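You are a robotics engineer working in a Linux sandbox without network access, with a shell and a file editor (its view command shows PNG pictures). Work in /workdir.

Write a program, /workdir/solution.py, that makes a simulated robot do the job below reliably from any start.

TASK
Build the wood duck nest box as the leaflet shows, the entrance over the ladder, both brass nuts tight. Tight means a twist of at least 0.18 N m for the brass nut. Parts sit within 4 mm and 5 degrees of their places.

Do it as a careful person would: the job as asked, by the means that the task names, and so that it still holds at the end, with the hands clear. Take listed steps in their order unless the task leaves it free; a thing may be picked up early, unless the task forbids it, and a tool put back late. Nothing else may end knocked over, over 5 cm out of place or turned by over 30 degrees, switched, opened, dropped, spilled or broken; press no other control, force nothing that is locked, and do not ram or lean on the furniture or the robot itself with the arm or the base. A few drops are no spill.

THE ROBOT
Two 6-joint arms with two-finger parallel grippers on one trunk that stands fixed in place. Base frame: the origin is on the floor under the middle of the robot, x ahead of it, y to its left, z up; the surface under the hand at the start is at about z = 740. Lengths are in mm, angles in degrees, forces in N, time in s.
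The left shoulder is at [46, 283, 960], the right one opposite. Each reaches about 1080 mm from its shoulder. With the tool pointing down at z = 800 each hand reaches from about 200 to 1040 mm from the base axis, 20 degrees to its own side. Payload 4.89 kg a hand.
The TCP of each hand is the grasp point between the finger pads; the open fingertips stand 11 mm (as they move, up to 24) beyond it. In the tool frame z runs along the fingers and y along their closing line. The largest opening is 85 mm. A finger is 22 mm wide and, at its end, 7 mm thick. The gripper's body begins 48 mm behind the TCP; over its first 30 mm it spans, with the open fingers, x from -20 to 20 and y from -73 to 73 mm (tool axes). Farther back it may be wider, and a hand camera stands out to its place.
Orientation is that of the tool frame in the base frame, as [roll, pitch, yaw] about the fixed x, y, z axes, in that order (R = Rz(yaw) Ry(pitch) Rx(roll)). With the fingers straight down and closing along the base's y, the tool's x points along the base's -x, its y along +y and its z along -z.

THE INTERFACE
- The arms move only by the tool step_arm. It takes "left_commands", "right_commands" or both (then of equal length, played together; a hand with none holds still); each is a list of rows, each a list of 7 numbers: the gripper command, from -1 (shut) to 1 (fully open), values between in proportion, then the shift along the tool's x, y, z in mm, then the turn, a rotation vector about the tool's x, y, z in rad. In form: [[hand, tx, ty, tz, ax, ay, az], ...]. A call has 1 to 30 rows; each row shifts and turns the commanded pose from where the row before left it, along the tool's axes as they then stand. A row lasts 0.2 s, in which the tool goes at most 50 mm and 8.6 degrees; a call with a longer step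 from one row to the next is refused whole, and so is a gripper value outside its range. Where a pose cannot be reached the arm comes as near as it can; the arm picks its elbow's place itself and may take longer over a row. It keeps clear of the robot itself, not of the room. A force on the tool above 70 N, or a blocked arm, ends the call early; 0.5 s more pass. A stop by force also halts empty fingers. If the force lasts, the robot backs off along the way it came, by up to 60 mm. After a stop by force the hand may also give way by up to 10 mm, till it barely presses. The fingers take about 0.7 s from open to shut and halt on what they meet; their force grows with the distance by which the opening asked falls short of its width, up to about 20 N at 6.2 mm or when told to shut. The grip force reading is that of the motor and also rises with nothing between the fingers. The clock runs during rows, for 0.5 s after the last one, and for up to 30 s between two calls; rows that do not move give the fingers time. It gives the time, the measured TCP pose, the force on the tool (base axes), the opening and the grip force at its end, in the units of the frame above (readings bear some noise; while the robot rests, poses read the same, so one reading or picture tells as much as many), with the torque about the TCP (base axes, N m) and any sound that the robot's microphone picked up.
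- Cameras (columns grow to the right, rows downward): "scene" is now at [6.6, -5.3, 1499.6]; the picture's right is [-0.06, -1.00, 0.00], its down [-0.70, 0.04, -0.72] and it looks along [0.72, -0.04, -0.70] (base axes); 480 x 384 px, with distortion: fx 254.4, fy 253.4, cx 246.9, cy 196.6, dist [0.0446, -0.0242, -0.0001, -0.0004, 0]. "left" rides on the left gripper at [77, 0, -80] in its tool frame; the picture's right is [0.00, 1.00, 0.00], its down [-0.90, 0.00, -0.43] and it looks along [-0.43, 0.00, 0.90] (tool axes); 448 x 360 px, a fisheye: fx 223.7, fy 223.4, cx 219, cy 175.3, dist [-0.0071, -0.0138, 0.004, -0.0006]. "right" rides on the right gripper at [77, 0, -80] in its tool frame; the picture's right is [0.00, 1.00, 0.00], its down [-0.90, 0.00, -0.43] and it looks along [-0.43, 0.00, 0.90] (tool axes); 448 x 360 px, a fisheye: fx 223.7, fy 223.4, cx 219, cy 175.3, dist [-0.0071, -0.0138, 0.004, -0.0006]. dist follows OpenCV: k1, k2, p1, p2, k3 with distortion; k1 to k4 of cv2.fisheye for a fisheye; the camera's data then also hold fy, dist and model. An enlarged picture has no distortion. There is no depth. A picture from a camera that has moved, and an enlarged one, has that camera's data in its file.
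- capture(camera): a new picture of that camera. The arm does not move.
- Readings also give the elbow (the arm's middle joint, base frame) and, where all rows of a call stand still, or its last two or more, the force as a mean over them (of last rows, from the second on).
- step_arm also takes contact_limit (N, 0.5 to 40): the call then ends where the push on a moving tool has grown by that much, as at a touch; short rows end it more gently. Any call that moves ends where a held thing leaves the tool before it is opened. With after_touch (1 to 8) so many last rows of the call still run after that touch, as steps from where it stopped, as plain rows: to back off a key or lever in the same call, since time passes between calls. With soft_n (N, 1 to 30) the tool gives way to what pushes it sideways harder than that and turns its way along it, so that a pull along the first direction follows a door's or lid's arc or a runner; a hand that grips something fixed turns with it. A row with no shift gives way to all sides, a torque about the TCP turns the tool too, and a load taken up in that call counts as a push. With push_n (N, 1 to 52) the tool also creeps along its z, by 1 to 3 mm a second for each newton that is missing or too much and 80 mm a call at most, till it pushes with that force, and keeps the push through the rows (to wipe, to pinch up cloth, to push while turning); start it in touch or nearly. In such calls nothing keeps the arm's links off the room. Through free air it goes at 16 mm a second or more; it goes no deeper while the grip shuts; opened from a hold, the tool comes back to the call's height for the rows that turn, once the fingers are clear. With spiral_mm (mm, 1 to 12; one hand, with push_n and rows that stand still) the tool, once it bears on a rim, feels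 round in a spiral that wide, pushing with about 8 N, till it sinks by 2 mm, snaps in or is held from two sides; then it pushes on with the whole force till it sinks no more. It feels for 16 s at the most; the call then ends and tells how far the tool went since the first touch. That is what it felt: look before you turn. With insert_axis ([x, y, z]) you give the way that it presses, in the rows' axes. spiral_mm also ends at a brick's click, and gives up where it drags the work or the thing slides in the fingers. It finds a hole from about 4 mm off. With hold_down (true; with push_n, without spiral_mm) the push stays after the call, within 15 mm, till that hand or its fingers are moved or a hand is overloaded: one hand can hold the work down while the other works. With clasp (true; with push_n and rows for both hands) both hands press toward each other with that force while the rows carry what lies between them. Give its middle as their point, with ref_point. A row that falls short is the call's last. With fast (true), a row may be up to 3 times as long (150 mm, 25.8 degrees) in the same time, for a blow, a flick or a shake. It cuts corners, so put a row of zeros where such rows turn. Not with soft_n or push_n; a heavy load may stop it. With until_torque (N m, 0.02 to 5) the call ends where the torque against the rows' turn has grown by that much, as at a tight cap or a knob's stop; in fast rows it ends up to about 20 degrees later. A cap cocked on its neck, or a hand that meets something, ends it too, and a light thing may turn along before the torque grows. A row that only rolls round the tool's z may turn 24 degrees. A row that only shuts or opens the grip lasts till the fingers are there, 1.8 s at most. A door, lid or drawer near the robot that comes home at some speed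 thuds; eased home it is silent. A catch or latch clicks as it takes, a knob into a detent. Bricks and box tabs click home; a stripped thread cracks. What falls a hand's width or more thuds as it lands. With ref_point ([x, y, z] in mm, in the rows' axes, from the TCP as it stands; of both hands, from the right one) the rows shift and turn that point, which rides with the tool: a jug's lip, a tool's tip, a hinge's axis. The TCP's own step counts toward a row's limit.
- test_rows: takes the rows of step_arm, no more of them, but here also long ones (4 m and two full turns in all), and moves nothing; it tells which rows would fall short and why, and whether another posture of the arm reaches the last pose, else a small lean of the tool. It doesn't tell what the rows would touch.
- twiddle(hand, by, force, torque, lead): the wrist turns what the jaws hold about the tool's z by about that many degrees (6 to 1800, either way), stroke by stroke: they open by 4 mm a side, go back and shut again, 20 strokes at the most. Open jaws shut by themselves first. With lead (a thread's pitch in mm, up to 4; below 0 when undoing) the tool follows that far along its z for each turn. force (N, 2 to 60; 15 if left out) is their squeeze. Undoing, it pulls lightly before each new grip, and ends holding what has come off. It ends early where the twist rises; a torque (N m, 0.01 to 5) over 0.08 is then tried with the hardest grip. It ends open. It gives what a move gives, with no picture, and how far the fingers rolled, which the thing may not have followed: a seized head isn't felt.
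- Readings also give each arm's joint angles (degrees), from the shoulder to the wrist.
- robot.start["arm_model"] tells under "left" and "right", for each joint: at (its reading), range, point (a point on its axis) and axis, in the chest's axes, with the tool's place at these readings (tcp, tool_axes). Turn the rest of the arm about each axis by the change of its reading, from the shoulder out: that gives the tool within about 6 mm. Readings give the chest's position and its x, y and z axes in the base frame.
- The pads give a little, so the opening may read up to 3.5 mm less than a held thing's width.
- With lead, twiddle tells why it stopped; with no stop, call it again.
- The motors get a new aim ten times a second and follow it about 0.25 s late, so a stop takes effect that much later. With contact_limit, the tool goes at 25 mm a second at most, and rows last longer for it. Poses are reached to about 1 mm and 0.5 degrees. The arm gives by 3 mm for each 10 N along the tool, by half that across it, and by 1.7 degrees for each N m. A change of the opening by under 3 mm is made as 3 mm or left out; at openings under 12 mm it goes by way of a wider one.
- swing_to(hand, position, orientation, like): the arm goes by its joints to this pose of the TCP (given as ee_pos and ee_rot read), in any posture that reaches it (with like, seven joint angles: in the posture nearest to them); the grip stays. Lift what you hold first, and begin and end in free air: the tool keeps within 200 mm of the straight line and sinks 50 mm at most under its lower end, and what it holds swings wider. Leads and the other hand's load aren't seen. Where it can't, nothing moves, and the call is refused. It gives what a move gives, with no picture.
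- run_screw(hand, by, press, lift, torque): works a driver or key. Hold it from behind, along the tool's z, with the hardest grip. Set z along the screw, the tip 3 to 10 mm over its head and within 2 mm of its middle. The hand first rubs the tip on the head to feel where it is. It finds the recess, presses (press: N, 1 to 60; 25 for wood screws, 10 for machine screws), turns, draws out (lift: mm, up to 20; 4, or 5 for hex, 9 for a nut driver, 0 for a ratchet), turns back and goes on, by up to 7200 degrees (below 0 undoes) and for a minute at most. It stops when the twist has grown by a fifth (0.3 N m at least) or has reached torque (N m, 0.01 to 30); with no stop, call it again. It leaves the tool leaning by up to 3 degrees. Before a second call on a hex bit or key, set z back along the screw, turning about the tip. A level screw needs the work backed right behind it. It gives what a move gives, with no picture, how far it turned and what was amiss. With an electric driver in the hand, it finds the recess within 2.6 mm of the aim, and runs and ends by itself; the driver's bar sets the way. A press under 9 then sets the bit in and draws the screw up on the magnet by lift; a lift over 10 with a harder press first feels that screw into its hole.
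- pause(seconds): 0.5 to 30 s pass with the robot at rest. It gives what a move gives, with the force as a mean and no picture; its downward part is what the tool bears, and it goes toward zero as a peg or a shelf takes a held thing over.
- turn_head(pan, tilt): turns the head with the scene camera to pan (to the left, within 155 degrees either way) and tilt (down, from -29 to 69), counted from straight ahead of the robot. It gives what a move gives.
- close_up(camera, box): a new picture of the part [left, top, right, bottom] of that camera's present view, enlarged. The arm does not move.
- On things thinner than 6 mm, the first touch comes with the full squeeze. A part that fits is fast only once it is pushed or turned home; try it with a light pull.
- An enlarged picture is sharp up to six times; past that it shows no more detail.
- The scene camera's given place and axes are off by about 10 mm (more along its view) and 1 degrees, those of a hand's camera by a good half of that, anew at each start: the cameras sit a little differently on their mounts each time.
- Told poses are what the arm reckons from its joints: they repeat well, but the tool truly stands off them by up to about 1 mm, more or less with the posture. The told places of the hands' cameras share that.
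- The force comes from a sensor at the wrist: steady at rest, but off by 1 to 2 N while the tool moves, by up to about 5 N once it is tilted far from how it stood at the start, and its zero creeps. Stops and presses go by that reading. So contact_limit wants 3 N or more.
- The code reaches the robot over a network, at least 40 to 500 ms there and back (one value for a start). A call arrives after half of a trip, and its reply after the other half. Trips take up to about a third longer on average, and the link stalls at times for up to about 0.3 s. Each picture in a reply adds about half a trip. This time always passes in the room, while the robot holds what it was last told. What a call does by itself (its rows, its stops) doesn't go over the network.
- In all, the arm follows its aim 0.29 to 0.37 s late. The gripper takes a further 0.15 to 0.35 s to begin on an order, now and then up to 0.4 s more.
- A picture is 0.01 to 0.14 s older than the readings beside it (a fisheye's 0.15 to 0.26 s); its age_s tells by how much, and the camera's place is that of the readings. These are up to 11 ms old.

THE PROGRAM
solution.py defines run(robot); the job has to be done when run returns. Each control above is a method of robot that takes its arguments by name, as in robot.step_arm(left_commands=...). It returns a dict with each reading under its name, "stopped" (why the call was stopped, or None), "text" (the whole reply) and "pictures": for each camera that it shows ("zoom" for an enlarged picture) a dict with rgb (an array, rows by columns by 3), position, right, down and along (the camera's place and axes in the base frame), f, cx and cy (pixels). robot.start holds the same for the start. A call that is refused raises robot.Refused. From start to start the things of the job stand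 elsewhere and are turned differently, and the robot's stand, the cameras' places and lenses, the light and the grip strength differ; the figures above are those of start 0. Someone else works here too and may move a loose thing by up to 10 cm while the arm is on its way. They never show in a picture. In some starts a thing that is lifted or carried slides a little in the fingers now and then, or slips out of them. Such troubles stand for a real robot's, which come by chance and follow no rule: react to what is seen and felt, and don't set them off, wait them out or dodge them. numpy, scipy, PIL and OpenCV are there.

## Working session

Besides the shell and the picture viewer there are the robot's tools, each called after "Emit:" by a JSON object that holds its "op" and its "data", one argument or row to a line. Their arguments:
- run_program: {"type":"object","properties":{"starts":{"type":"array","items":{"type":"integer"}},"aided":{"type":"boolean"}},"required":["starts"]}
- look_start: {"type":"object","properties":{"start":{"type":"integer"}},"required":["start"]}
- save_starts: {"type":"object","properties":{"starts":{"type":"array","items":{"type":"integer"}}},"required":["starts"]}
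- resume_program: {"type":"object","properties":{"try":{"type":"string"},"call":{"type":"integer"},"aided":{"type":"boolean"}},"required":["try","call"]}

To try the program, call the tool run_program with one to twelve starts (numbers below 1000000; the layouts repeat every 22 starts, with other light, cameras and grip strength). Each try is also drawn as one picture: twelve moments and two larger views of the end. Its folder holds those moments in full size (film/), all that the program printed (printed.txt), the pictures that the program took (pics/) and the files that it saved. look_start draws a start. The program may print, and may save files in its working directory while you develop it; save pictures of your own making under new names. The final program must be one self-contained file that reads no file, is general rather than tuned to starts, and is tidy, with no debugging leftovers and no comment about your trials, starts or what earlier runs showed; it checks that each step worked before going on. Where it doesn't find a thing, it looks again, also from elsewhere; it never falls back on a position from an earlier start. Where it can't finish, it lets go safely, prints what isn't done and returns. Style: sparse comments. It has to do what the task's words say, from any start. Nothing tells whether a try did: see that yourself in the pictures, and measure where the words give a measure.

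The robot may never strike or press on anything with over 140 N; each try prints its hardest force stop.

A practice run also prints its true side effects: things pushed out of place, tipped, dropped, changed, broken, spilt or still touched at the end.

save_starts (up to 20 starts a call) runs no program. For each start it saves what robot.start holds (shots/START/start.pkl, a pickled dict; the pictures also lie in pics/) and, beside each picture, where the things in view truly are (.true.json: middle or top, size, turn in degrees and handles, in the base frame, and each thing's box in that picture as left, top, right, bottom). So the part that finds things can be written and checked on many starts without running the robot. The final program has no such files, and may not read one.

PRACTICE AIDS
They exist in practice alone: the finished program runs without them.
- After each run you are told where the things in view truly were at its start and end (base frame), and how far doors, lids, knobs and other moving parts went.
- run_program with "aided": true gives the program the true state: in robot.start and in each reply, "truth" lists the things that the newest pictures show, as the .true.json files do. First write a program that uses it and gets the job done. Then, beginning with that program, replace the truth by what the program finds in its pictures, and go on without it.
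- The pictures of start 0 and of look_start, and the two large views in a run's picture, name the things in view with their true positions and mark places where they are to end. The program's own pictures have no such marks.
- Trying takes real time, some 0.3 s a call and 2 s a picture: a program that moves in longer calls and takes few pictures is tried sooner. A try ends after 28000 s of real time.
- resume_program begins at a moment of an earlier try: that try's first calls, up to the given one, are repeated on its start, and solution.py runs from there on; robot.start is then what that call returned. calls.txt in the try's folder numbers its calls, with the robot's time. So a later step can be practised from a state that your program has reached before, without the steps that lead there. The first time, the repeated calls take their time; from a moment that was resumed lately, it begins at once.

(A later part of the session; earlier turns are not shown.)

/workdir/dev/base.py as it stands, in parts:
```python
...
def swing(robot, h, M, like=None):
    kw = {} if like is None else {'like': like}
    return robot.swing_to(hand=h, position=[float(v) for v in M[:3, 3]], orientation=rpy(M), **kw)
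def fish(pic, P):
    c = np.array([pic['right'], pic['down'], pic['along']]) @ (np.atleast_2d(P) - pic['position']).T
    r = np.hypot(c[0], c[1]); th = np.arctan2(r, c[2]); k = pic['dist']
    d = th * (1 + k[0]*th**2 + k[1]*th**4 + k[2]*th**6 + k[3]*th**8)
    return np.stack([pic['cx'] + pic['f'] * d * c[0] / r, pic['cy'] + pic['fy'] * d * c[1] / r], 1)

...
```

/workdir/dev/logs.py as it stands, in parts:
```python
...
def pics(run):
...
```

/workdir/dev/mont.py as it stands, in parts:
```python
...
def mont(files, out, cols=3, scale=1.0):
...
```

Emit:
{"op": "run_program", "data": {
  "starts": [1,5,7,9,10,12,13,14,15,16,17,18],
  "aided": true
}}

```text
start 1: the program ran to its end; ended at 27 s after 21 calls; force stops 0; side effects: none; picture: runs/007_start1/film.png
truly, at the start (base frame, mm): nest box floor middle [902.0, 45.0, 777.0], turned -88.0 degrees; wall board middle [740.0, 247.0, 804.0], turned 0.0 degrees; wall board middle [740.0, -247.0, 804.0], turned 0.0 degrees; wall board middle [740.0, 291.0, 804.0], turned 0.0 degrees; wall board middle [740.0, -291.0, 804.0], turned 0.0 degrees; wall board middle [740.0, 335.0, 804.0], turned 0.0 degrees; wall board middle [740.0, -335.0, 804.0], turned 0.0 degrees; wall board middle [740.0, 379.0, 804.0], turned 0.0 degrees; wall board middle [740.0, -379.0, 804.0], turned 0.0 degrees; entrance board middle [740.0, 203.0, 804.0], turned 0.0 degrees; wall board middle [740.0, -203.0, 804.0], turned 0.0 degrees; wall board middle [740.0, 423.0, 804.0], turned 0.0 degrees; wall board middle [740.0, -423.0, 804.0], turned 0.0 degrees; top board middle [740.0, 467.0, 795.0], turned 0.0 degrees; top board middle [740.0, -467.0, 795.0], turned 0.0 degrees; duckling ladder middle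 [670.0, -9.0, 749.0], turned 1.0 degrees
truly, at the end (base frame, mm): nest box floor middle [902.0, 45.0, 777.0], turned -88.0 degrees; wall board middle [740.0, 247.0, 804.0], turned 0.0 degrees; wall board middle [740.0, -247.0, 804.0], turned 0.0 degrees; wall board middle [740.0, 291.0, 804.0], turned 0.0 degrees; wall board middle [740.0, -291.0, 804.0], turned 0.0 degrees; wall board middle [740.0, 335.0, 804.0], turned 0.0 degrees; wall board middle [740.0, -335.0, 804.0], turned 0.0 degrees; wall board middle [740.0, 379.0, 804.0], turned 0.0 degrees; wall board middle [740.0, -379.0, 804.0], turned 0.0 degrees; entrance board middle [740.0, 203.0, 804.0], turned 0.0 degrees; wall board middle [740.0, -203.0, 804.0], turned 0.0 degrees; wall board middle [740.0, 423.0, 804.0], turned 0.0 degrees; wall board middle [740.0, -423.0, 804.0], turned 0.0 degrees; top board middle [740.0, 467.0, 795.0], turned 0.0 degrees; top board middle [740.0, -467.0, 795.0], turned 0.0 degrees; duckling ladder middle [670.0, -9.0, 749.0], turned 1.0 degrees
real 9474.825127363205 9536.318468093872

start 5: the program ran to its end; ended at 18 s after 21 calls; force stops 0; side effects: none; picture: runs/007_start5/film.png
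truly, at the start (base frame, mm): nest box floor middle [935.0, 71.0, 777.0], turned -7.0 degrees; wall board middle [740.0, 297.0, 804.0], turned 0.0 degrees; wall board middle [740.0, -197.0, 804.0], turned 0.0 degrees; wall board middle [740.0, 341.0, 804.0], turned 0.0 degrees; wall board middle [740.0, -241.0, 804.0], turned 0.0 degrees; wall board middle [740.0, 385.0, 804.0], turned 0.0 degrees; wall board middle [740.0, -285.0, 804.0], turned 0.0 degrees; wall board middle [740.0, 429.0, 804.0], turned 0.0 degrees; wall board middle [740.0, -329.0, 804.0], turned 0.0 degrees; entrance board middle [740.0, 253.0, 804.0], turned 0.0 degrees; wall board middle [740.0, -153.0, 804.0], turned 0.0 degrees; wall board middle [740.0, 473.0, 804.0], turned 0.0 degrees; wall board middle [740.0, -373.0, 804.0], turned 0.0 degrees; top board middle [740.0, 517.0, 795.0], turned 0.0 degrees; top board middle [740.0, -417.0, 795.0], turned 0.0 degrees; duckling ladder middle [657.0, 63.0, 749.0], turned 19.0 degrees
truly, at the end (base frame, mm): nest box floor middle [935.0, 71.0, 777.0], turned -7.0 degrees; wall board middle [740.0, 297.0, 804.0], turned 0.0 degrees; wall board middle [740.0, -197.0, 804.0], turned 0.0 degrees; wall board middle [740.0, 341.0, 804.0], turned 0.0 degrees; wall board middle [740.0, -241.0, 804.0], turned 0.0 degrees; wall board middle [740.0, 385.0, 804.0], turned 0.0 degrees; wall board middle [740.0, -285.0, 804.0], turned 0.0 degrees; wall board middle [740.0, 429.0, 804.0], turned 0.0 degrees; wall board middle [740.0, -329.0, 804.0], turned 0.0 degrees; entrance board middle [740.0, 253.0, 804.0], turned 0.0 degrees; wall board middle [740.0, -153.0, 804.0], turned 0.0 degrees; wall board middle [740.0, 473.0, 804.0], turned 0.0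 degrees; wall board middle [740.0, -373.0, 804.0], turned 0.0 degrees; top board middle [740.0, 517.0, 795.0], turned 0.0 degrees; top board middle [740.0, -417.0, 795.0], turned 0.0 degrees; duckling ladder middle [657.0, 63.0, 749.0], turned 19.0 degrees
real 9470.435983181 9527.009108304977

start 7: the program ran to its end; ended at 17 s after 21 calls; force stops 0; side effects: none; picture: runs/007_start7/film.png
truly, at the start (base frame, mm): nest box floor middle [884.0, -12.0, 777.0], turned 77.0 degrees; wall board middle [740.0, 247.0, 804.0], turned 0.0 degrees; wall board middle [740.0, -247.0, 804.0], turned 0.0 degrees; wall board middle [740.0, 291.0, 804.0], turned 0.0 degrees; wall board middle [740.0, -291.0, 804.0], turned 0.0 degrees; wall board middle [740.0, 335.0, 804.0], turned 0.0 degrees; wall board middle [740.0, -335.0, 804.0], turned 0.0 degrees; wall board middle [740.0, 379.0, 804.0], turned 0.0 degrees; wall board middle [740.0, -379.0, 804.0], turned 0.0 degrees; entrance board middle [740.0, 203.0, 804.0], turned 0.0 degrees; wall board middle [740.0, -203.0, 804.0], turned 0.0 degrees; wall board middle [740.0, 423.0, 804.0], turned 0.0 degrees; wall board middle [740.0, -423.0, 804.0], turned 0.0 degrees; top board middle [740.0, 467.0, 795.0], turned 0.0 degrees; top board middle [740.0, -467.0, 795.0], turned 0.0 degrees; duckling ladder middle [646.0, -15.0, 749.0], turned 13.0 degrees
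truly, at the end (base frame, mm): nest box floor middle [884.0, -12.0, 777.0], turned 77.0 degrees; wall board middle [740.0, 247.0, 804.0], turned 0.0 degrees; wall board middle [740.0, -247.0, 804.0], turned 0.0 degrees; wall board middle [740.0, 291.0, 804.0], turned 0.0 degrees; wall board middle [740.0, -291.0, 804.0], turned 0.0 degrees; wall board middle [740.0, 335.0, 804.0], turned 0.0 degrees; wall board middle [740.0, -335.0, 804.0], turned 0.0 degrees; wall board middle [740.0, 379.0, 804.0], turned 0.0 degrees; wall board middle [740.0, -379.0, 804.0], turned 0.0 degrees; entrance board middle [740.0, 203.0, 804.0], turned 0.0 degrees; wall board middle [740.0, -203.0, 804.0], turned 0.0 degrees; wall board middle [740.0, 423.0, 804.0], turned 0.0 degrees; wall board middle [740.0, -423.0, 804.0], turned 0.0 degrees; top board middle [740.0, 467.0, 795.0], turned 0.0 degrees; top board middle [740.0, -467.0, 795.0], turned 0.0 degrees; duckling ladder middle [646.0, -15.0, 749.0], turned 13.0 degrees
real 9390.097081184387 9443.43118929863

start 9: the program ran to its end; ended at 24 s after 21 calls; force stops 0; side effects: none; picture: runs/007_start9/film.png
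truly, at the start (base frame, mm): nest box floor middle [875.0, 23.0, 777.0], turned -77.0 degrees; wall board middle [740.0, 297.0, 804.0], turned 0.0 degrees; wall board middle [740.0, -197.0, 804.0], turned 0.0 degrees; wall board middle [740.0, 341.0, 804.0], turned 0.0 degrees; wall board middle [740.0, -241.0, 804.0], turned 0.0 degrees; wall board middle [740.0, 385.0, 804.0], turned 0.0 degrees; wall board middle [740.0, -285.0, 804.0], turned 0.0 degrees; wall board middle [740.0, 429.0, 804.0], turned 0.0 degrees; wall board middle [740.0, -329.0, 804.0], turned 0.0 degrees; entrance board middle [740.0, 253.0, 804.0], turned 0.0 degrees; wall board middle [740.0, -153.0, 804.0], turned 0.0 degrees; wall board middle [740.0, 473.0, 804.0], turned 0.0 degrees; wall board middle [740.0, -373.0, 804.0], turned 0.0 degrees; top board middle [740.0, 517.0, 795.0], turned 0.0 degrees; top board middle [740.0, -417.0, 795.0], turned 0.0 degrees; duckling ladder middle [656.0, 44.0, 749.0], turned 10.0 degrees
truly, at the end (base frame, mm): nest box floor middle [875.0, 23.0, 777.0], turned -77.0 degrees; wall board middle [740.0, 297.0, 804.0], turned 0.0 degrees; wall board middle [740.0, -197.0, 804.0], turned 0.0 degrees; wall board middle [740.0, 341.0, 804.0], turned 0.0 degrees; wall board middle [740.0, -241.0, 804.0], turned 0.0 degrees; wall board middle [740.0, 385.0, 804.0], turned 0.0 degrees; wall board middle [740.0, -285.0, 804.0], turned 0.0 degrees; wall board middle [740.0, 429.0, 804.0], turned 0.0 degrees; wall board middle [740.0, -329.0, 804.0], turned 0.0 degrees; entrance board middle [740.0, 253.0, 804.0], turned 0.0 degrees; wall board middle [740.0, -153.0, 804.0], turned 0.0 degrees; wall board middle [740.0, 473.0, 804.0], turned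 0.0 degrees; wall board middle [740.0, -373.0, 804.0], turned 0.0 degrees; top board middle [740.0, 517.0, 795.0], turned 0.0 degrees; top board middle [740.0, -417.0, 795.0], turned 0.0 degrees; duckling ladder middle [656.0, 44.0, 749.0], turned 10.0 degrees
real 9392.399859905243 9456.344088315964

start 10: the program ran to its end; ended at 18 s after 21 calls; force stops 0; side effects: none; picture: runs/007_start10/film.png
truly, at the start (base frame, mm): nest box floor middle [801.0, -33.0, 777.0], turned -90.0 degrees; wall board middle [740.0, 247.0, 804.0], turned 0.0 degrees; wall board middle [740.0, -247.0, 804.0], turned 0.0 degrees; wall board middle [740.0, 291.0, 804.0], turned 0.0 degrees; wall board middle [740.0, -291.0, 804.0], turned 0.0 degrees; wall board middle [740.0, 335.0, 804.0], turned 0.0 degrees; wall board middle [740.0, -335.0, 804.0], turned 0.0 degrees; wall board middle [740.0, 379.0, 804.0], turned 0.0 degrees; wall board middle [740.0, -379.0, 804.0], turned 0.0 degrees; entrance board middle [740.0, 203.0, 804.0], turned 0.0 degrees; wall board middle [740.0, -203.0, 804.0], turned 0.0 degrees; wall board middle [740.0, 423.0, 804.0], turned 0.0 degrees; wall board middle [740.0, -423.0, 804.0], turned 0.0 degrees; top board middle [740.0, 467.0, 795.0], turned 0.0 degrees; top board middle [740.0, -467.0, 795.0], turned 0.0 degrees; duckling ladder middle [623.0, -10.0, 749.0], turned 5.0 degrees
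truly, at the end (base frame, mm): nest box floor middle [801.0, -33.0, 777.0], turned -90.0 degrees; wall board middle [740.0, 247.0, 804.0], turned 0.0 degrees; wall board middle [740.0, -247.0, 804.0], turned 0.0 degrees; wall board middle [740.0, 291.0, 804.0], turned 0.0 degrees; wall board middle [740.0, -291.0, 804.0], turned 0.0 degrees; wall board middle [740.0, 335.0, 804.0], turned 0.0 degrees; wall board middle [740.0, -335.0, 804.0], turned 0.0 degrees; wall board middle [740.0, 379.0, 804.0], turned 0.0 degrees; wall board middle [740.0, -379.0, 804.0], turned 0.0 degrees; entrance board middle [740.0, 203.0, 804.0], turned 0.0 degrees; wall board middle [740.0, -203.0, 804.0], turned 0.0 degrees; wall board middle [740.0, 423.0, 804.0], turned 0.0 degrees; wall board middle [740.0, -423.0, 804.0], turned 0.0 degrees; top board middle [740.0, 467.0, 795.0], turned 0.0 degrees; top board middle [740.0, -467.0, 795.0], turned 0.0 degrees; duckling ladder middle [623.0, -10.0, 749.0], turned 5.0 degrees
real 9555.808277845383 9601.669276952744

start 12: the program ran to its end; ended at 19 s after 21 calls; force stops 0; side effects: none; picture: runs/007_start12/film.png
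truly, at the start (base frame, mm): nest box floor middle [875.0, 105.0, 777.0], turned -107.0 degrees; wall board middle [740.0, 347.0, 804.0], turned 0.0 degrees; wall board middle [740.0, -147.0, 804.0], turned 0.0 degrees; wall board middle [740.0, 391.0, 804.0], turned 0.0 degrees; wall board middle [740.0, -191.0, 804.0], turned 0.0 degrees; wall board middle [740.0, 435.0, 804.0], turned 0.0 degrees; wall board middle [740.0, -235.0, 804.0], turned 0.0 degrees; wall board middle [740.0, 479.0, 804.0], turned 0.0 degrees; wall board middle [740.0, -279.0, 804.0], turned 0.0 degrees; entrance board middle [740.0, 303.0, 804.0], turned 0.0 degrees; wall board middle [740.0, -103.0, 804.0], turned 0.0 degrees; wall board middle [740.0, 523.0, 804.0], turned 0.0 degrees; wall board middle [740.0, -323.0, 804.0], turned 0.0 degrees; top board middle [740.0, 567.0, 795.0], turned 0.0 degrees; top board middle [740.0, -367.0, 795.0], turned 0.0 degrees; duckling ladder middle [636.0, 100.0, 749.0], turned 0.0 degrees
truly, at the end (base frame, mm): nest box floor middle [875.0, 105.0, 777.0], turned -107.0 degrees; wall board middle [740.0, 347.0, 804.0], turned 0.0 degrees; wall board middle [740.0, -147.0, 804.0], turned 0.0 degrees; wall board middle [740.0, 391.0, 804.0], turned 0.0 degrees; wall board middle [740.0, -191.0, 804.0], turned 0.0 degrees; wall board middle [740.0, 435.0, 804.0], turned 0.0 degrees; wall board middle [740.0, -235.0, 804.0], turned 0.0 degrees; wall board middle [740.0, 479.0, 804.0], turned 0.0 degrees; wall board middle [740.0, -279.0, 804.0], turned 0.0 degrees; entrance board middle [740.0, 303.0, 804.0], turned 0.0 degrees; wall board middle [740.0, -103.0, 804.0], turned 0.0 degrees; wall board middle [740.0, 523.0, 804.0], turned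 0.0 degrees; wall board middle [740.0, -323.0, 804.0], turned 0.0 degrees; top board middle [740.0, 567.0, 795.0], turned 0.0 degrees; top board middle [740.0, -367.0, 795.0], turned 0.0 degrees; duckling ladder middle [636.0, 100.0, 749.0], turned 0.0 degrees
real 9387.857650995255 9445.911994457245

start 13: the program ran to its end; ended at 21 s after 21 calls; force stops 0; side effects: none; picture: runs/007_start13/film.png
truly, at the start (base frame, mm): nest box floor middle [891.0, 46.0, 777.0], turned -108.0 degrees; wall board middle [740.0, 297.0, 804.0], turned 0.0 degrees; wall board middle [740.0, -197.0, 804.0], turned 0.0 degrees; wall board middle [740.0, 341.0, 804.0], turned 0.0 degrees; wall board middle [740.0, -241.0, 804.0], turned 0.0 degrees; wall board middle [740.0, 385.0, 804.0], turned 0.0 degrees; wall board middle [740.0, -285.0, 804.0], turned 0.0 degrees; wall board middle [740.0, 429.0, 804.0], turned 0.0 degrees; wall board middle [740.0, -329.0, 804.0], turned 0.0 degrees; entrance board middle [740.0, 253.0, 804.0], turned 0.0 degrees; wall board middle [740.0, -153.0, 804.0], turned 0.0 degrees; wall board middle [740.0, 473.0, 804.0], turned 0.0 degrees; wall board middle [740.0, -373.0, 804.0], turned 0.0 degrees; top board middle [740.0, 517.0, 795.0], turned 0.0 degrees; top board middle [740.0, -417.0, 795.0], turned 0.0 degrees; duckling ladder middle [668.0, 40.0, 749.0], turned -14.0 degrees
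truly, at the end (base frame, mm): nest box floor middle [891.0, 46.0, 777.0], turned -108.0 degrees; wall board middle [740.0, 297.0, 804.0], turned 0.0 degrees; wall board middle [740.0, -197.0, 804.0], turned 0.0 degrees; wall board middle [740.0, 341.0, 804.0], turned 0.0 degrees; wall board middle [740.0, -241.0, 804.0], turned 0.0 degrees; wall board middle [740.0, 385.0, 804.0], turned 0.0 degrees; wall board middle [740.0, -285.0, 804.0], turned 0.0 degrees; wall board middle [740.0, 429.0, 804.0], turned 0.0 degrees; wall board middle [740.0, -329.0, 804.0], turned 0.0 degrees; entrance board middle [740.0, 253.0, 804.0], turned 0.0 degrees; wall board middle [740.0, -153.0, 804.0], turned 0.0 degrees; wall board middle [740.0, 473.0, 804.0], turned 0.0 degrees; wall board middle [740.0, -373.0, 804.0], turned 0.0 degrees; top board middle [740.0, 517.0, 795.0], turned 0.0 degrees; top board middle [740.0, -417.0, 795.0], turned 0.0 degrees; duckling ladder middle [668.0, 40.0, 749.0], turned -14.0 degrees
real 9472.624364376068 9529.912869930267

start 14: the program ran to its end; ended at 25 s after 21 calls; force stops 0; side effects: none; picture: runs/007_start14/film.png
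truly, at the start (base frame, mm): nest box floor middle [991.0, -16.0, 777.0], turned 169.0 degrees; wall board middle [740.0, 247.0, 804.0], turned 0.0 degrees; wall board middle [740.0, -247.0, 804.0], turned 0.0 degrees; wall board middle [740.0, 291.0, 804.0], turned 0.0 degrees; wall board middle [740.0, -291.0, 804.0], turned 0.0 degrees; wall board middle [740.0, 335.0, 804.0], turned 0.0 degrees; wall board middle [740.0, -335.0, 804.0], turned 0.0 degrees; wall board middle [740.0, 379.0, 804.0], turned 0.0 degrees; wall board middle [740.0, -379.0, 804.0], turned 0.0 degrees; entrance board middle [740.0, 203.0, 804.0], turned 0.0 degrees; wall board middle [740.0, -203.0, 804.0], turned 0.0 degrees; wall board middle [740.0, 423.0, 804.0], turned 0.0 degrees; wall board middle [740.0, -423.0, 804.0], turned 0.0 degrees; top board middle [740.0, 467.0, 795.0], turned 0.0 degrees; top board middle [740.0, -467.0, 795.0], turned 0.0 degrees; duckling ladder middle [700.0, 24.0, 749.0], turned -10.0 degrees
truly, at the end (base frame, mm): nest box floor middle [991.0, -16.0, 777.0], turned 169.0 degrees; wall board middle [740.0, 247.0, 804.0], turned 0.0 degrees; wall board middle [740.0, -247.0, 804.0], turned 0.0 degrees; wall board middle [740.0, 291.0, 804.0], turned 0.0 degrees; wall board middle [740.0, -291.0, 804.0], turned 0.0 degrees; wall board middle [740.0, 335.0, 804.0], turned 0.0 degrees; wall board middle [740.0, -335.0, 804.0], turned 0.0 degrees; wall board middle [740.0, 379.0, 804.0], turned 0.0 degrees; wall board middle [740.0, -379.0, 804.0], turned 0.0 degrees; entrance board middle [740.0, 203.0, 804.0], turned 0.0 degrees; wall board middle [740.0, -203.0, 804.0], turned 0.0 degrees; wall board middle [740.0, 423.0, 804.0], turned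 0.0 degrees; wall board middle [740.0, -423.0, 804.0], turned 0.0 degrees; top board middle [740.0, 467.0, 795.0], turned 0.0 degrees; top board middle [740.0, -467.0, 795.0], turned 0.0 degrees; duckling ladder middle [700.0, 24.0, 749.0], turned -10.0 degrees
real 9553.849462509155 9609.97815322876

start 15: the program ran to its end; ended at 20 s after 21 calls; force stops 0; side effects: none; picture: runs/007_start15/film.png
truly, at the start (base frame, mm): nest box floor middle [916.0, 7.0, 777.0], turned 13.0 degrees; wall board middle [740.0, 247.0, 804.0], turned 0.0 degrees; wall board middle [740.0, -247.0, 804.0], turned 0.0 degrees; wall board middle [740.0, 291.0, 804.0], turned 0.0 degrees; wall board middle [740.0, -291.0, 804.0], turned 0.0 degrees; wall board middle [740.0, 335.0, 804.0], turned 0.0 degrees; wall board middle [740.0, -335.0, 804.0], turned 0.0 degrees; wall board middle [740.0, 379.0, 804.0], turned 0.0 degrees; wall board middle [740.0, -379.0, 804.0], turned 0.0 degrees; entrance board middle [740.0, 203.0, 804.0], turned 0.0 degrees; wall board middle [740.0, -203.0, 804.0], turned 0.0 degrees; wall board middle [740.0, 423.0, 804.0], turned 0.0 degrees; wall board middle [740.0, -423.0, 804.0], turned 0.0 degrees; top board middle [740.0, 467.0, 795.0], turned 0.0 degrees; top board middle [740.0, -467.0, 795.0], turned 0.0 degrees; duckling ladder middle [702.0, -8.0, 749.0], turned 1.0 degrees
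truly, at the end (base frame, mm): nest box floor middle [916.0, 7.0, 777.0], turned 13.0 degrees; wall board middle [740.0, 247.0, 804.0], turned 0.0 degrees; wall board middle [740.0, -247.0, 804.0], turned 0.0 degrees; wall board middle [740.0, 291.0, 804.0], turned 0.0 degrees; wall board middle [740.0, -291.0, 804.0], turned 0.0 degrees; wall board middle [740.0, 335.0, 804.0], turned 0.0 degrees; wall board middle [740.0, -335.0, 804.0], turned 0.0 degrees; wall board middle [740.0, 379.0, 804.0], turned 0.0 degrees; wall board middle [740.0, -379.0, 804.0], turned 0.0 degrees; entrance board middle [740.0, 203.0, 804.0], turned 0.0 degrees; wall board middle [740.0, -203.0, 804.0], turned 0.0 degrees; wall board middle [740.0, 423.0, 804.0], turned 0.0 degrees; wall board middle [740.0, -423.0, 804.0], turned 0.0 degrees; top board middle [740.0, 467.0, 795.0], turned 0.0 degrees; top board middle [740.0, -467.0, 795.0], turned 0.0 degrees; duckling ladder middle [702.0, -8.0, 749.0], turned 1.0 degrees
real 9474.594975709915 9530.521321773529

start 16: the program ran to its end; ended at 18 s after 21 calls; force stops 0; side effects: none; picture: runs/007_start16/film.png
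truly, at the start (base frame, mm): nest box floor middle [982.0, 118.0, 777.0], turned -85.0 degrees; wall board middle [740.0, 397.0, 804.0], turned 0.0 degrees; wall board middle [740.0, -97.0, 804.0], turned 0.0 degrees; wall board middle [740.0, 441.0, 804.0], turned 0.0 degrees; wall board middle [740.0, -141.0, 804.0], turned 0.0 degrees; wall board middle [740.0, 485.0, 804.0], turned 0.0 degrees; wall board middle [740.0, -185.0, 804.0], turned 0.0 degrees; wall board middle [740.0, 529.0, 804.0], turned 0.0 degrees; wall board middle [740.0, -229.0, 804.0], turned 0.0 degrees; entrance board middle [740.0, 353.0, 804.0], turned 0.0 degrees; wall board middle [740.0, -53.0, 804.0], turned 0.0 degrees; wall board middle [740.0, 573.0, 804.0], turned 0.0 degrees; wall board middle [740.0, -273.0, 804.0], turned 0.0 degrees; top board middle [740.0, 617.0, 795.0], turned 0.0 degrees; top board middle [740.0, -317.0, 795.0], turned 0.0 degrees; duckling ladder middle [685.0, 222.0, 749.0], turned -5.0 degrees
truly, at the end (base frame, mm): nest box floor middle [982.0, 118.0, 777.0], turned -85.0 degrees; wall board middle [740.0, 397.0, 804.0], turned 0.0 degrees; wall board middle [740.0, -97.0, 804.0], turned 0.0 degrees; wall board middle [740.0, 441.0, 804.0], turned 0.0 degrees; wall board middle [740.0, -141.0, 804.0], turned 0.0 degrees; wall board middle [740.0, 485.0, 804.0], turned 0.0 degrees; wall board middle [740.0, -185.0, 804.0], turned 0.0 degrees; wall board middle [740.0, 529.0, 804.0], turned 0.0 degrees; wall board middle [740.0, -229.0, 804.0], turned 0.0 degrees; entrance board middle [740.0, 353.0, 804.0], turned 0.0 degrees; wall board middle [740.0, -53.0, 804.0], turned 0.0 degrees; wall board middle [740.0, 573.0, 804.0], turned 0.0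 degrees; wall board middle [740.0, -273.0, 804.0], turned 0.0 degrees; top board middle [740.0, 617.0, 795.0], turned 0.0 degrees; top board middle [740.0, -317.0, 795.0], turned 0.0 degrees; duckling ladder middle [685.0, 222.0, 749.0], turned -5.0 degrees
real 9392.001429080963 9448.730839252472

start 17: the program ran to its end; ended at 19 s after 21 calls; force stops 0; side effects: none; picture: runs/007_start17/film.png
truly, at the start (base frame, mm): nest box floor middle [861.0, 89.0, 777.0], turned -178.0 degrees; wall board middle [740.0, 297.0, 804.0], turned 0.0 degrees; wall board middle [740.0, -197.0, 804.0], turned 0.0 degrees; wall board middle [740.0, 341.0, 804.0], turned 0.0 degrees; wall board middle [740.0, -241.0, 804.0], turned 0.0 degrees; wall board middle [740.0, 385.0, 804.0], turned 0.0 degrees; wall board middle [740.0, -285.0, 804.0], turned 0.0 degrees; wall board middle [740.0, 429.0, 804.0], turned 0.0 degrees; wall board middle [740.0, -329.0, 804.0], turned 0.0 degrees; entrance board middle [740.0, 253.0, 804.0], turned 0.0 degrees; wall board middle [740.0, -153.0, 804.0], turned 0.0 degrees; wall board middle [740.0, 473.0, 804.0], turned 0.0 degrees; wall board middle [740.0, -373.0, 804.0], turned 0.0 degrees; top board middle [740.0, 517.0, 795.0], turned 0.0 degrees; top board middle [740.0, -417.0, 795.0], turned 0.0 degrees; duckling ladder middle [662.0, 16.0, 749.0], turned -1.0 degrees
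truly, at the end (base frame, mm): nest box floor middle [861.0, 89.0, 777.0], turned -178.0 degrees; wall board middle [740.0, 297.0, 804.0], turned 0.0 degrees; wall board middle [740.0, -197.0, 804.0], turned 0.0 degrees; wall board middle [740.0, 341.0, 804.0], turned 0.0 degrees; wall board middle [740.0, -241.0, 804.0], turned 0.0 degrees; wall board middle [740.0, 385.0, 804.0], turned 0.0 degrees; wall board middle [740.0, -285.0, 804.0], turned 0.0 degrees; wall board middle [740.0, 429.0, 804.0], turned 0.0 degrees; wall board middle [740.0, -329.0, 804.0], turned 0.0 degrees; entrance board middle [740.0, 253.0, 804.0], turned 0.0 degrees; wall board middle [740.0, -153.0, 804.0], turned 0.0 degrees; wall board middle [740.0, 473.0, 804.0], turned 0.0 degrees; wall board middle [740.0, -373.0, 804.0], turned 0.0 degrees; top board middle [740.0, 517.0, 795.0], turned 0.0 degrees; top board middle [740.0, -417.0, 795.0], turned 0.0 degrees; duckling ladder middle [662.0, 16.0, 749.0], turned -1.0 degrees
real 9549.732555627823 9597.42872929573

start 18: the program ran to its end; ended at 24 s after 21 calls; force stops 0; side effects: none; picture: runs/007_start18/film.png
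truly, at the start (base frame, mm): nest box floor middle [859.0, -59.0, 777.0], turned 9.0 degrees; wall board middle [740.0, 197.0, 804.0], turned 0.0 degrees; wall board middle [740.0, -297.0, 804.0], turned 0.0 degrees; wall board middle [740.0, 241.0, 804.0], turned 0.0 degrees; wall board middle [740.0, -341.0, 804.0], turned 0.0 degrees; wall board middle [740.0, 285.0, 804.0], turned 0.0 degrees; wall board middle [740.0, -385.0, 804.0], turned 0.0 degrees; wall board middle [740.0, 329.0, 804.0], turned 0.0 degrees; wall board middle [740.0, -429.0, 804.0], turned 0.0 degrees; entrance board middle [740.0, 153.0, 804.0], turned 0.0 degrees; wall board middle [740.0, -253.0, 804.0], turned 0.0 degrees; wall board middle [740.0, 373.0, 804.0], turned 0.0 degrees; wall board middle [740.0, -473.0, 804.0], turned 0.0 degrees; top board middle [740.0, 417.0, 795.0], turned 0.0 degrees; top board middle [740.0, -517.0, 795.0], turned 0.0 degrees; duckling ladder middle [636.0, -41.0, 749.0], turned 0.0 degrees
truly, at the end (base frame, mm): nest box floor middle [859.0, -59.0, 777.0], turned 9.0 degrees; wall board middle [740.0, 197.0, 804.0], turned 0.0 degrees; wall board middle [740.0, -297.0, 804.0], turned 0.0 degrees; wall board middle [740.0, 241.0, 804.0], turned 0.0 degrees; wall board middle [740.0, -341.0, 804.0], turned 0.0 degrees; wall board middle [740.0, 285.0, 804.0], turned 0.0 degrees; wall board middle [740.0, -385.0, 804.0], turned 0.0 degrees; wall board middle [740.0, 329.0, 804.0], turned 0.0 degrees; wall board middle [740.0, -429.0, 804.0], turned 0.0 degrees; entrance board middle [740.0, 153.0, 804.0], turned 0.0 degrees; wall board middle [740.0, -253.0, 804.0], turned 0.0 degrees; wall board middle [740.0, 373.0, 804.0], turned 0.0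 degrees; wall board middle [740.0, -473.0, 804.0], turned 0.0 degrees; top board middle [740.0, 417.0, 795.0], turned 0.0 degrees; top board middle [740.0, -517.0, 795.0], turned 0.0 degrees; duckling ladder middle [636.0, -41.0, 749.0], turned 0.0 degrees
real 9552.771850585938 9610.490378141403
```

```bash
cd /workdir; tail -qn 1 runs/007*/printed.txt; python3 - <<'E'
import sys,glob; sys.path.insert(0,'/workdir/dev')
from base import *; from logs import *; from mont import mont
ims=[]
for s in [1,5,7,9,10,12,13,14,15,16,17,18]:
    P=pics(f'007_start{s}')
    y0=[t for t in P[0]['truth'] if t['name']=='entrance board'][0]['centre'][1]-203
    Y,X=np.meshgrid(y0+np.arange(780,-780,-2.5),np.arange(1300,530,-2.5)); W=np.stack([X,Y,X*0+752],-1).reshape(-1,3)
    out=np.zeros(X.shape+(3,),np.uint8); best=np.full(X.shape,9e9)
    for p in P[3:]:
        if p['zoom'] or p['cam']=='scene': continue
        uv=fish(p,W).reshape(X.shape+(2,)).astype('f4')
        o=cv2.remap(p['rgb'],uv[...,0],uv[...,1],cv2.INTER_LINEAR)
        d=np.abs(Y-p['position'][1])+1e4*((uv[...,1]>205)|(uv[...,1]<2)|(np.hypot(uv[...,0]-219,uv[...,1]-175)>222))
        out[d<best]=o[d<best]; best=np.minimum(best,d)
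    out=out[...,::-1].copy(); cv2.putText(out,f'{s} y0={y0}',(5,20),0,.6,(255,255,255),2)
    ims.append(out)
mont(ims,'dev/v/a.png',3)
E
```

```text
real 9474.825127363205 9536.318468093872
real 9555.808277845383 9601.669276952744
real 9387.857650995255 9445.911994457245
real 9472.624364376068 9529.912869930267
real 9553.849462509155 9609.97815322876
real 9474.594975709915 9530.521321773529
real 9392.001429080963 9448.730839252472
real 9549.732555627823 9597.42872929573
real 9552.771850585938 9610.490378141403
real 9470.435983181 9527.009108304977
real 9390.097081184387 9443.43118929863
real 9392.399859905243 9456.344088315964
```

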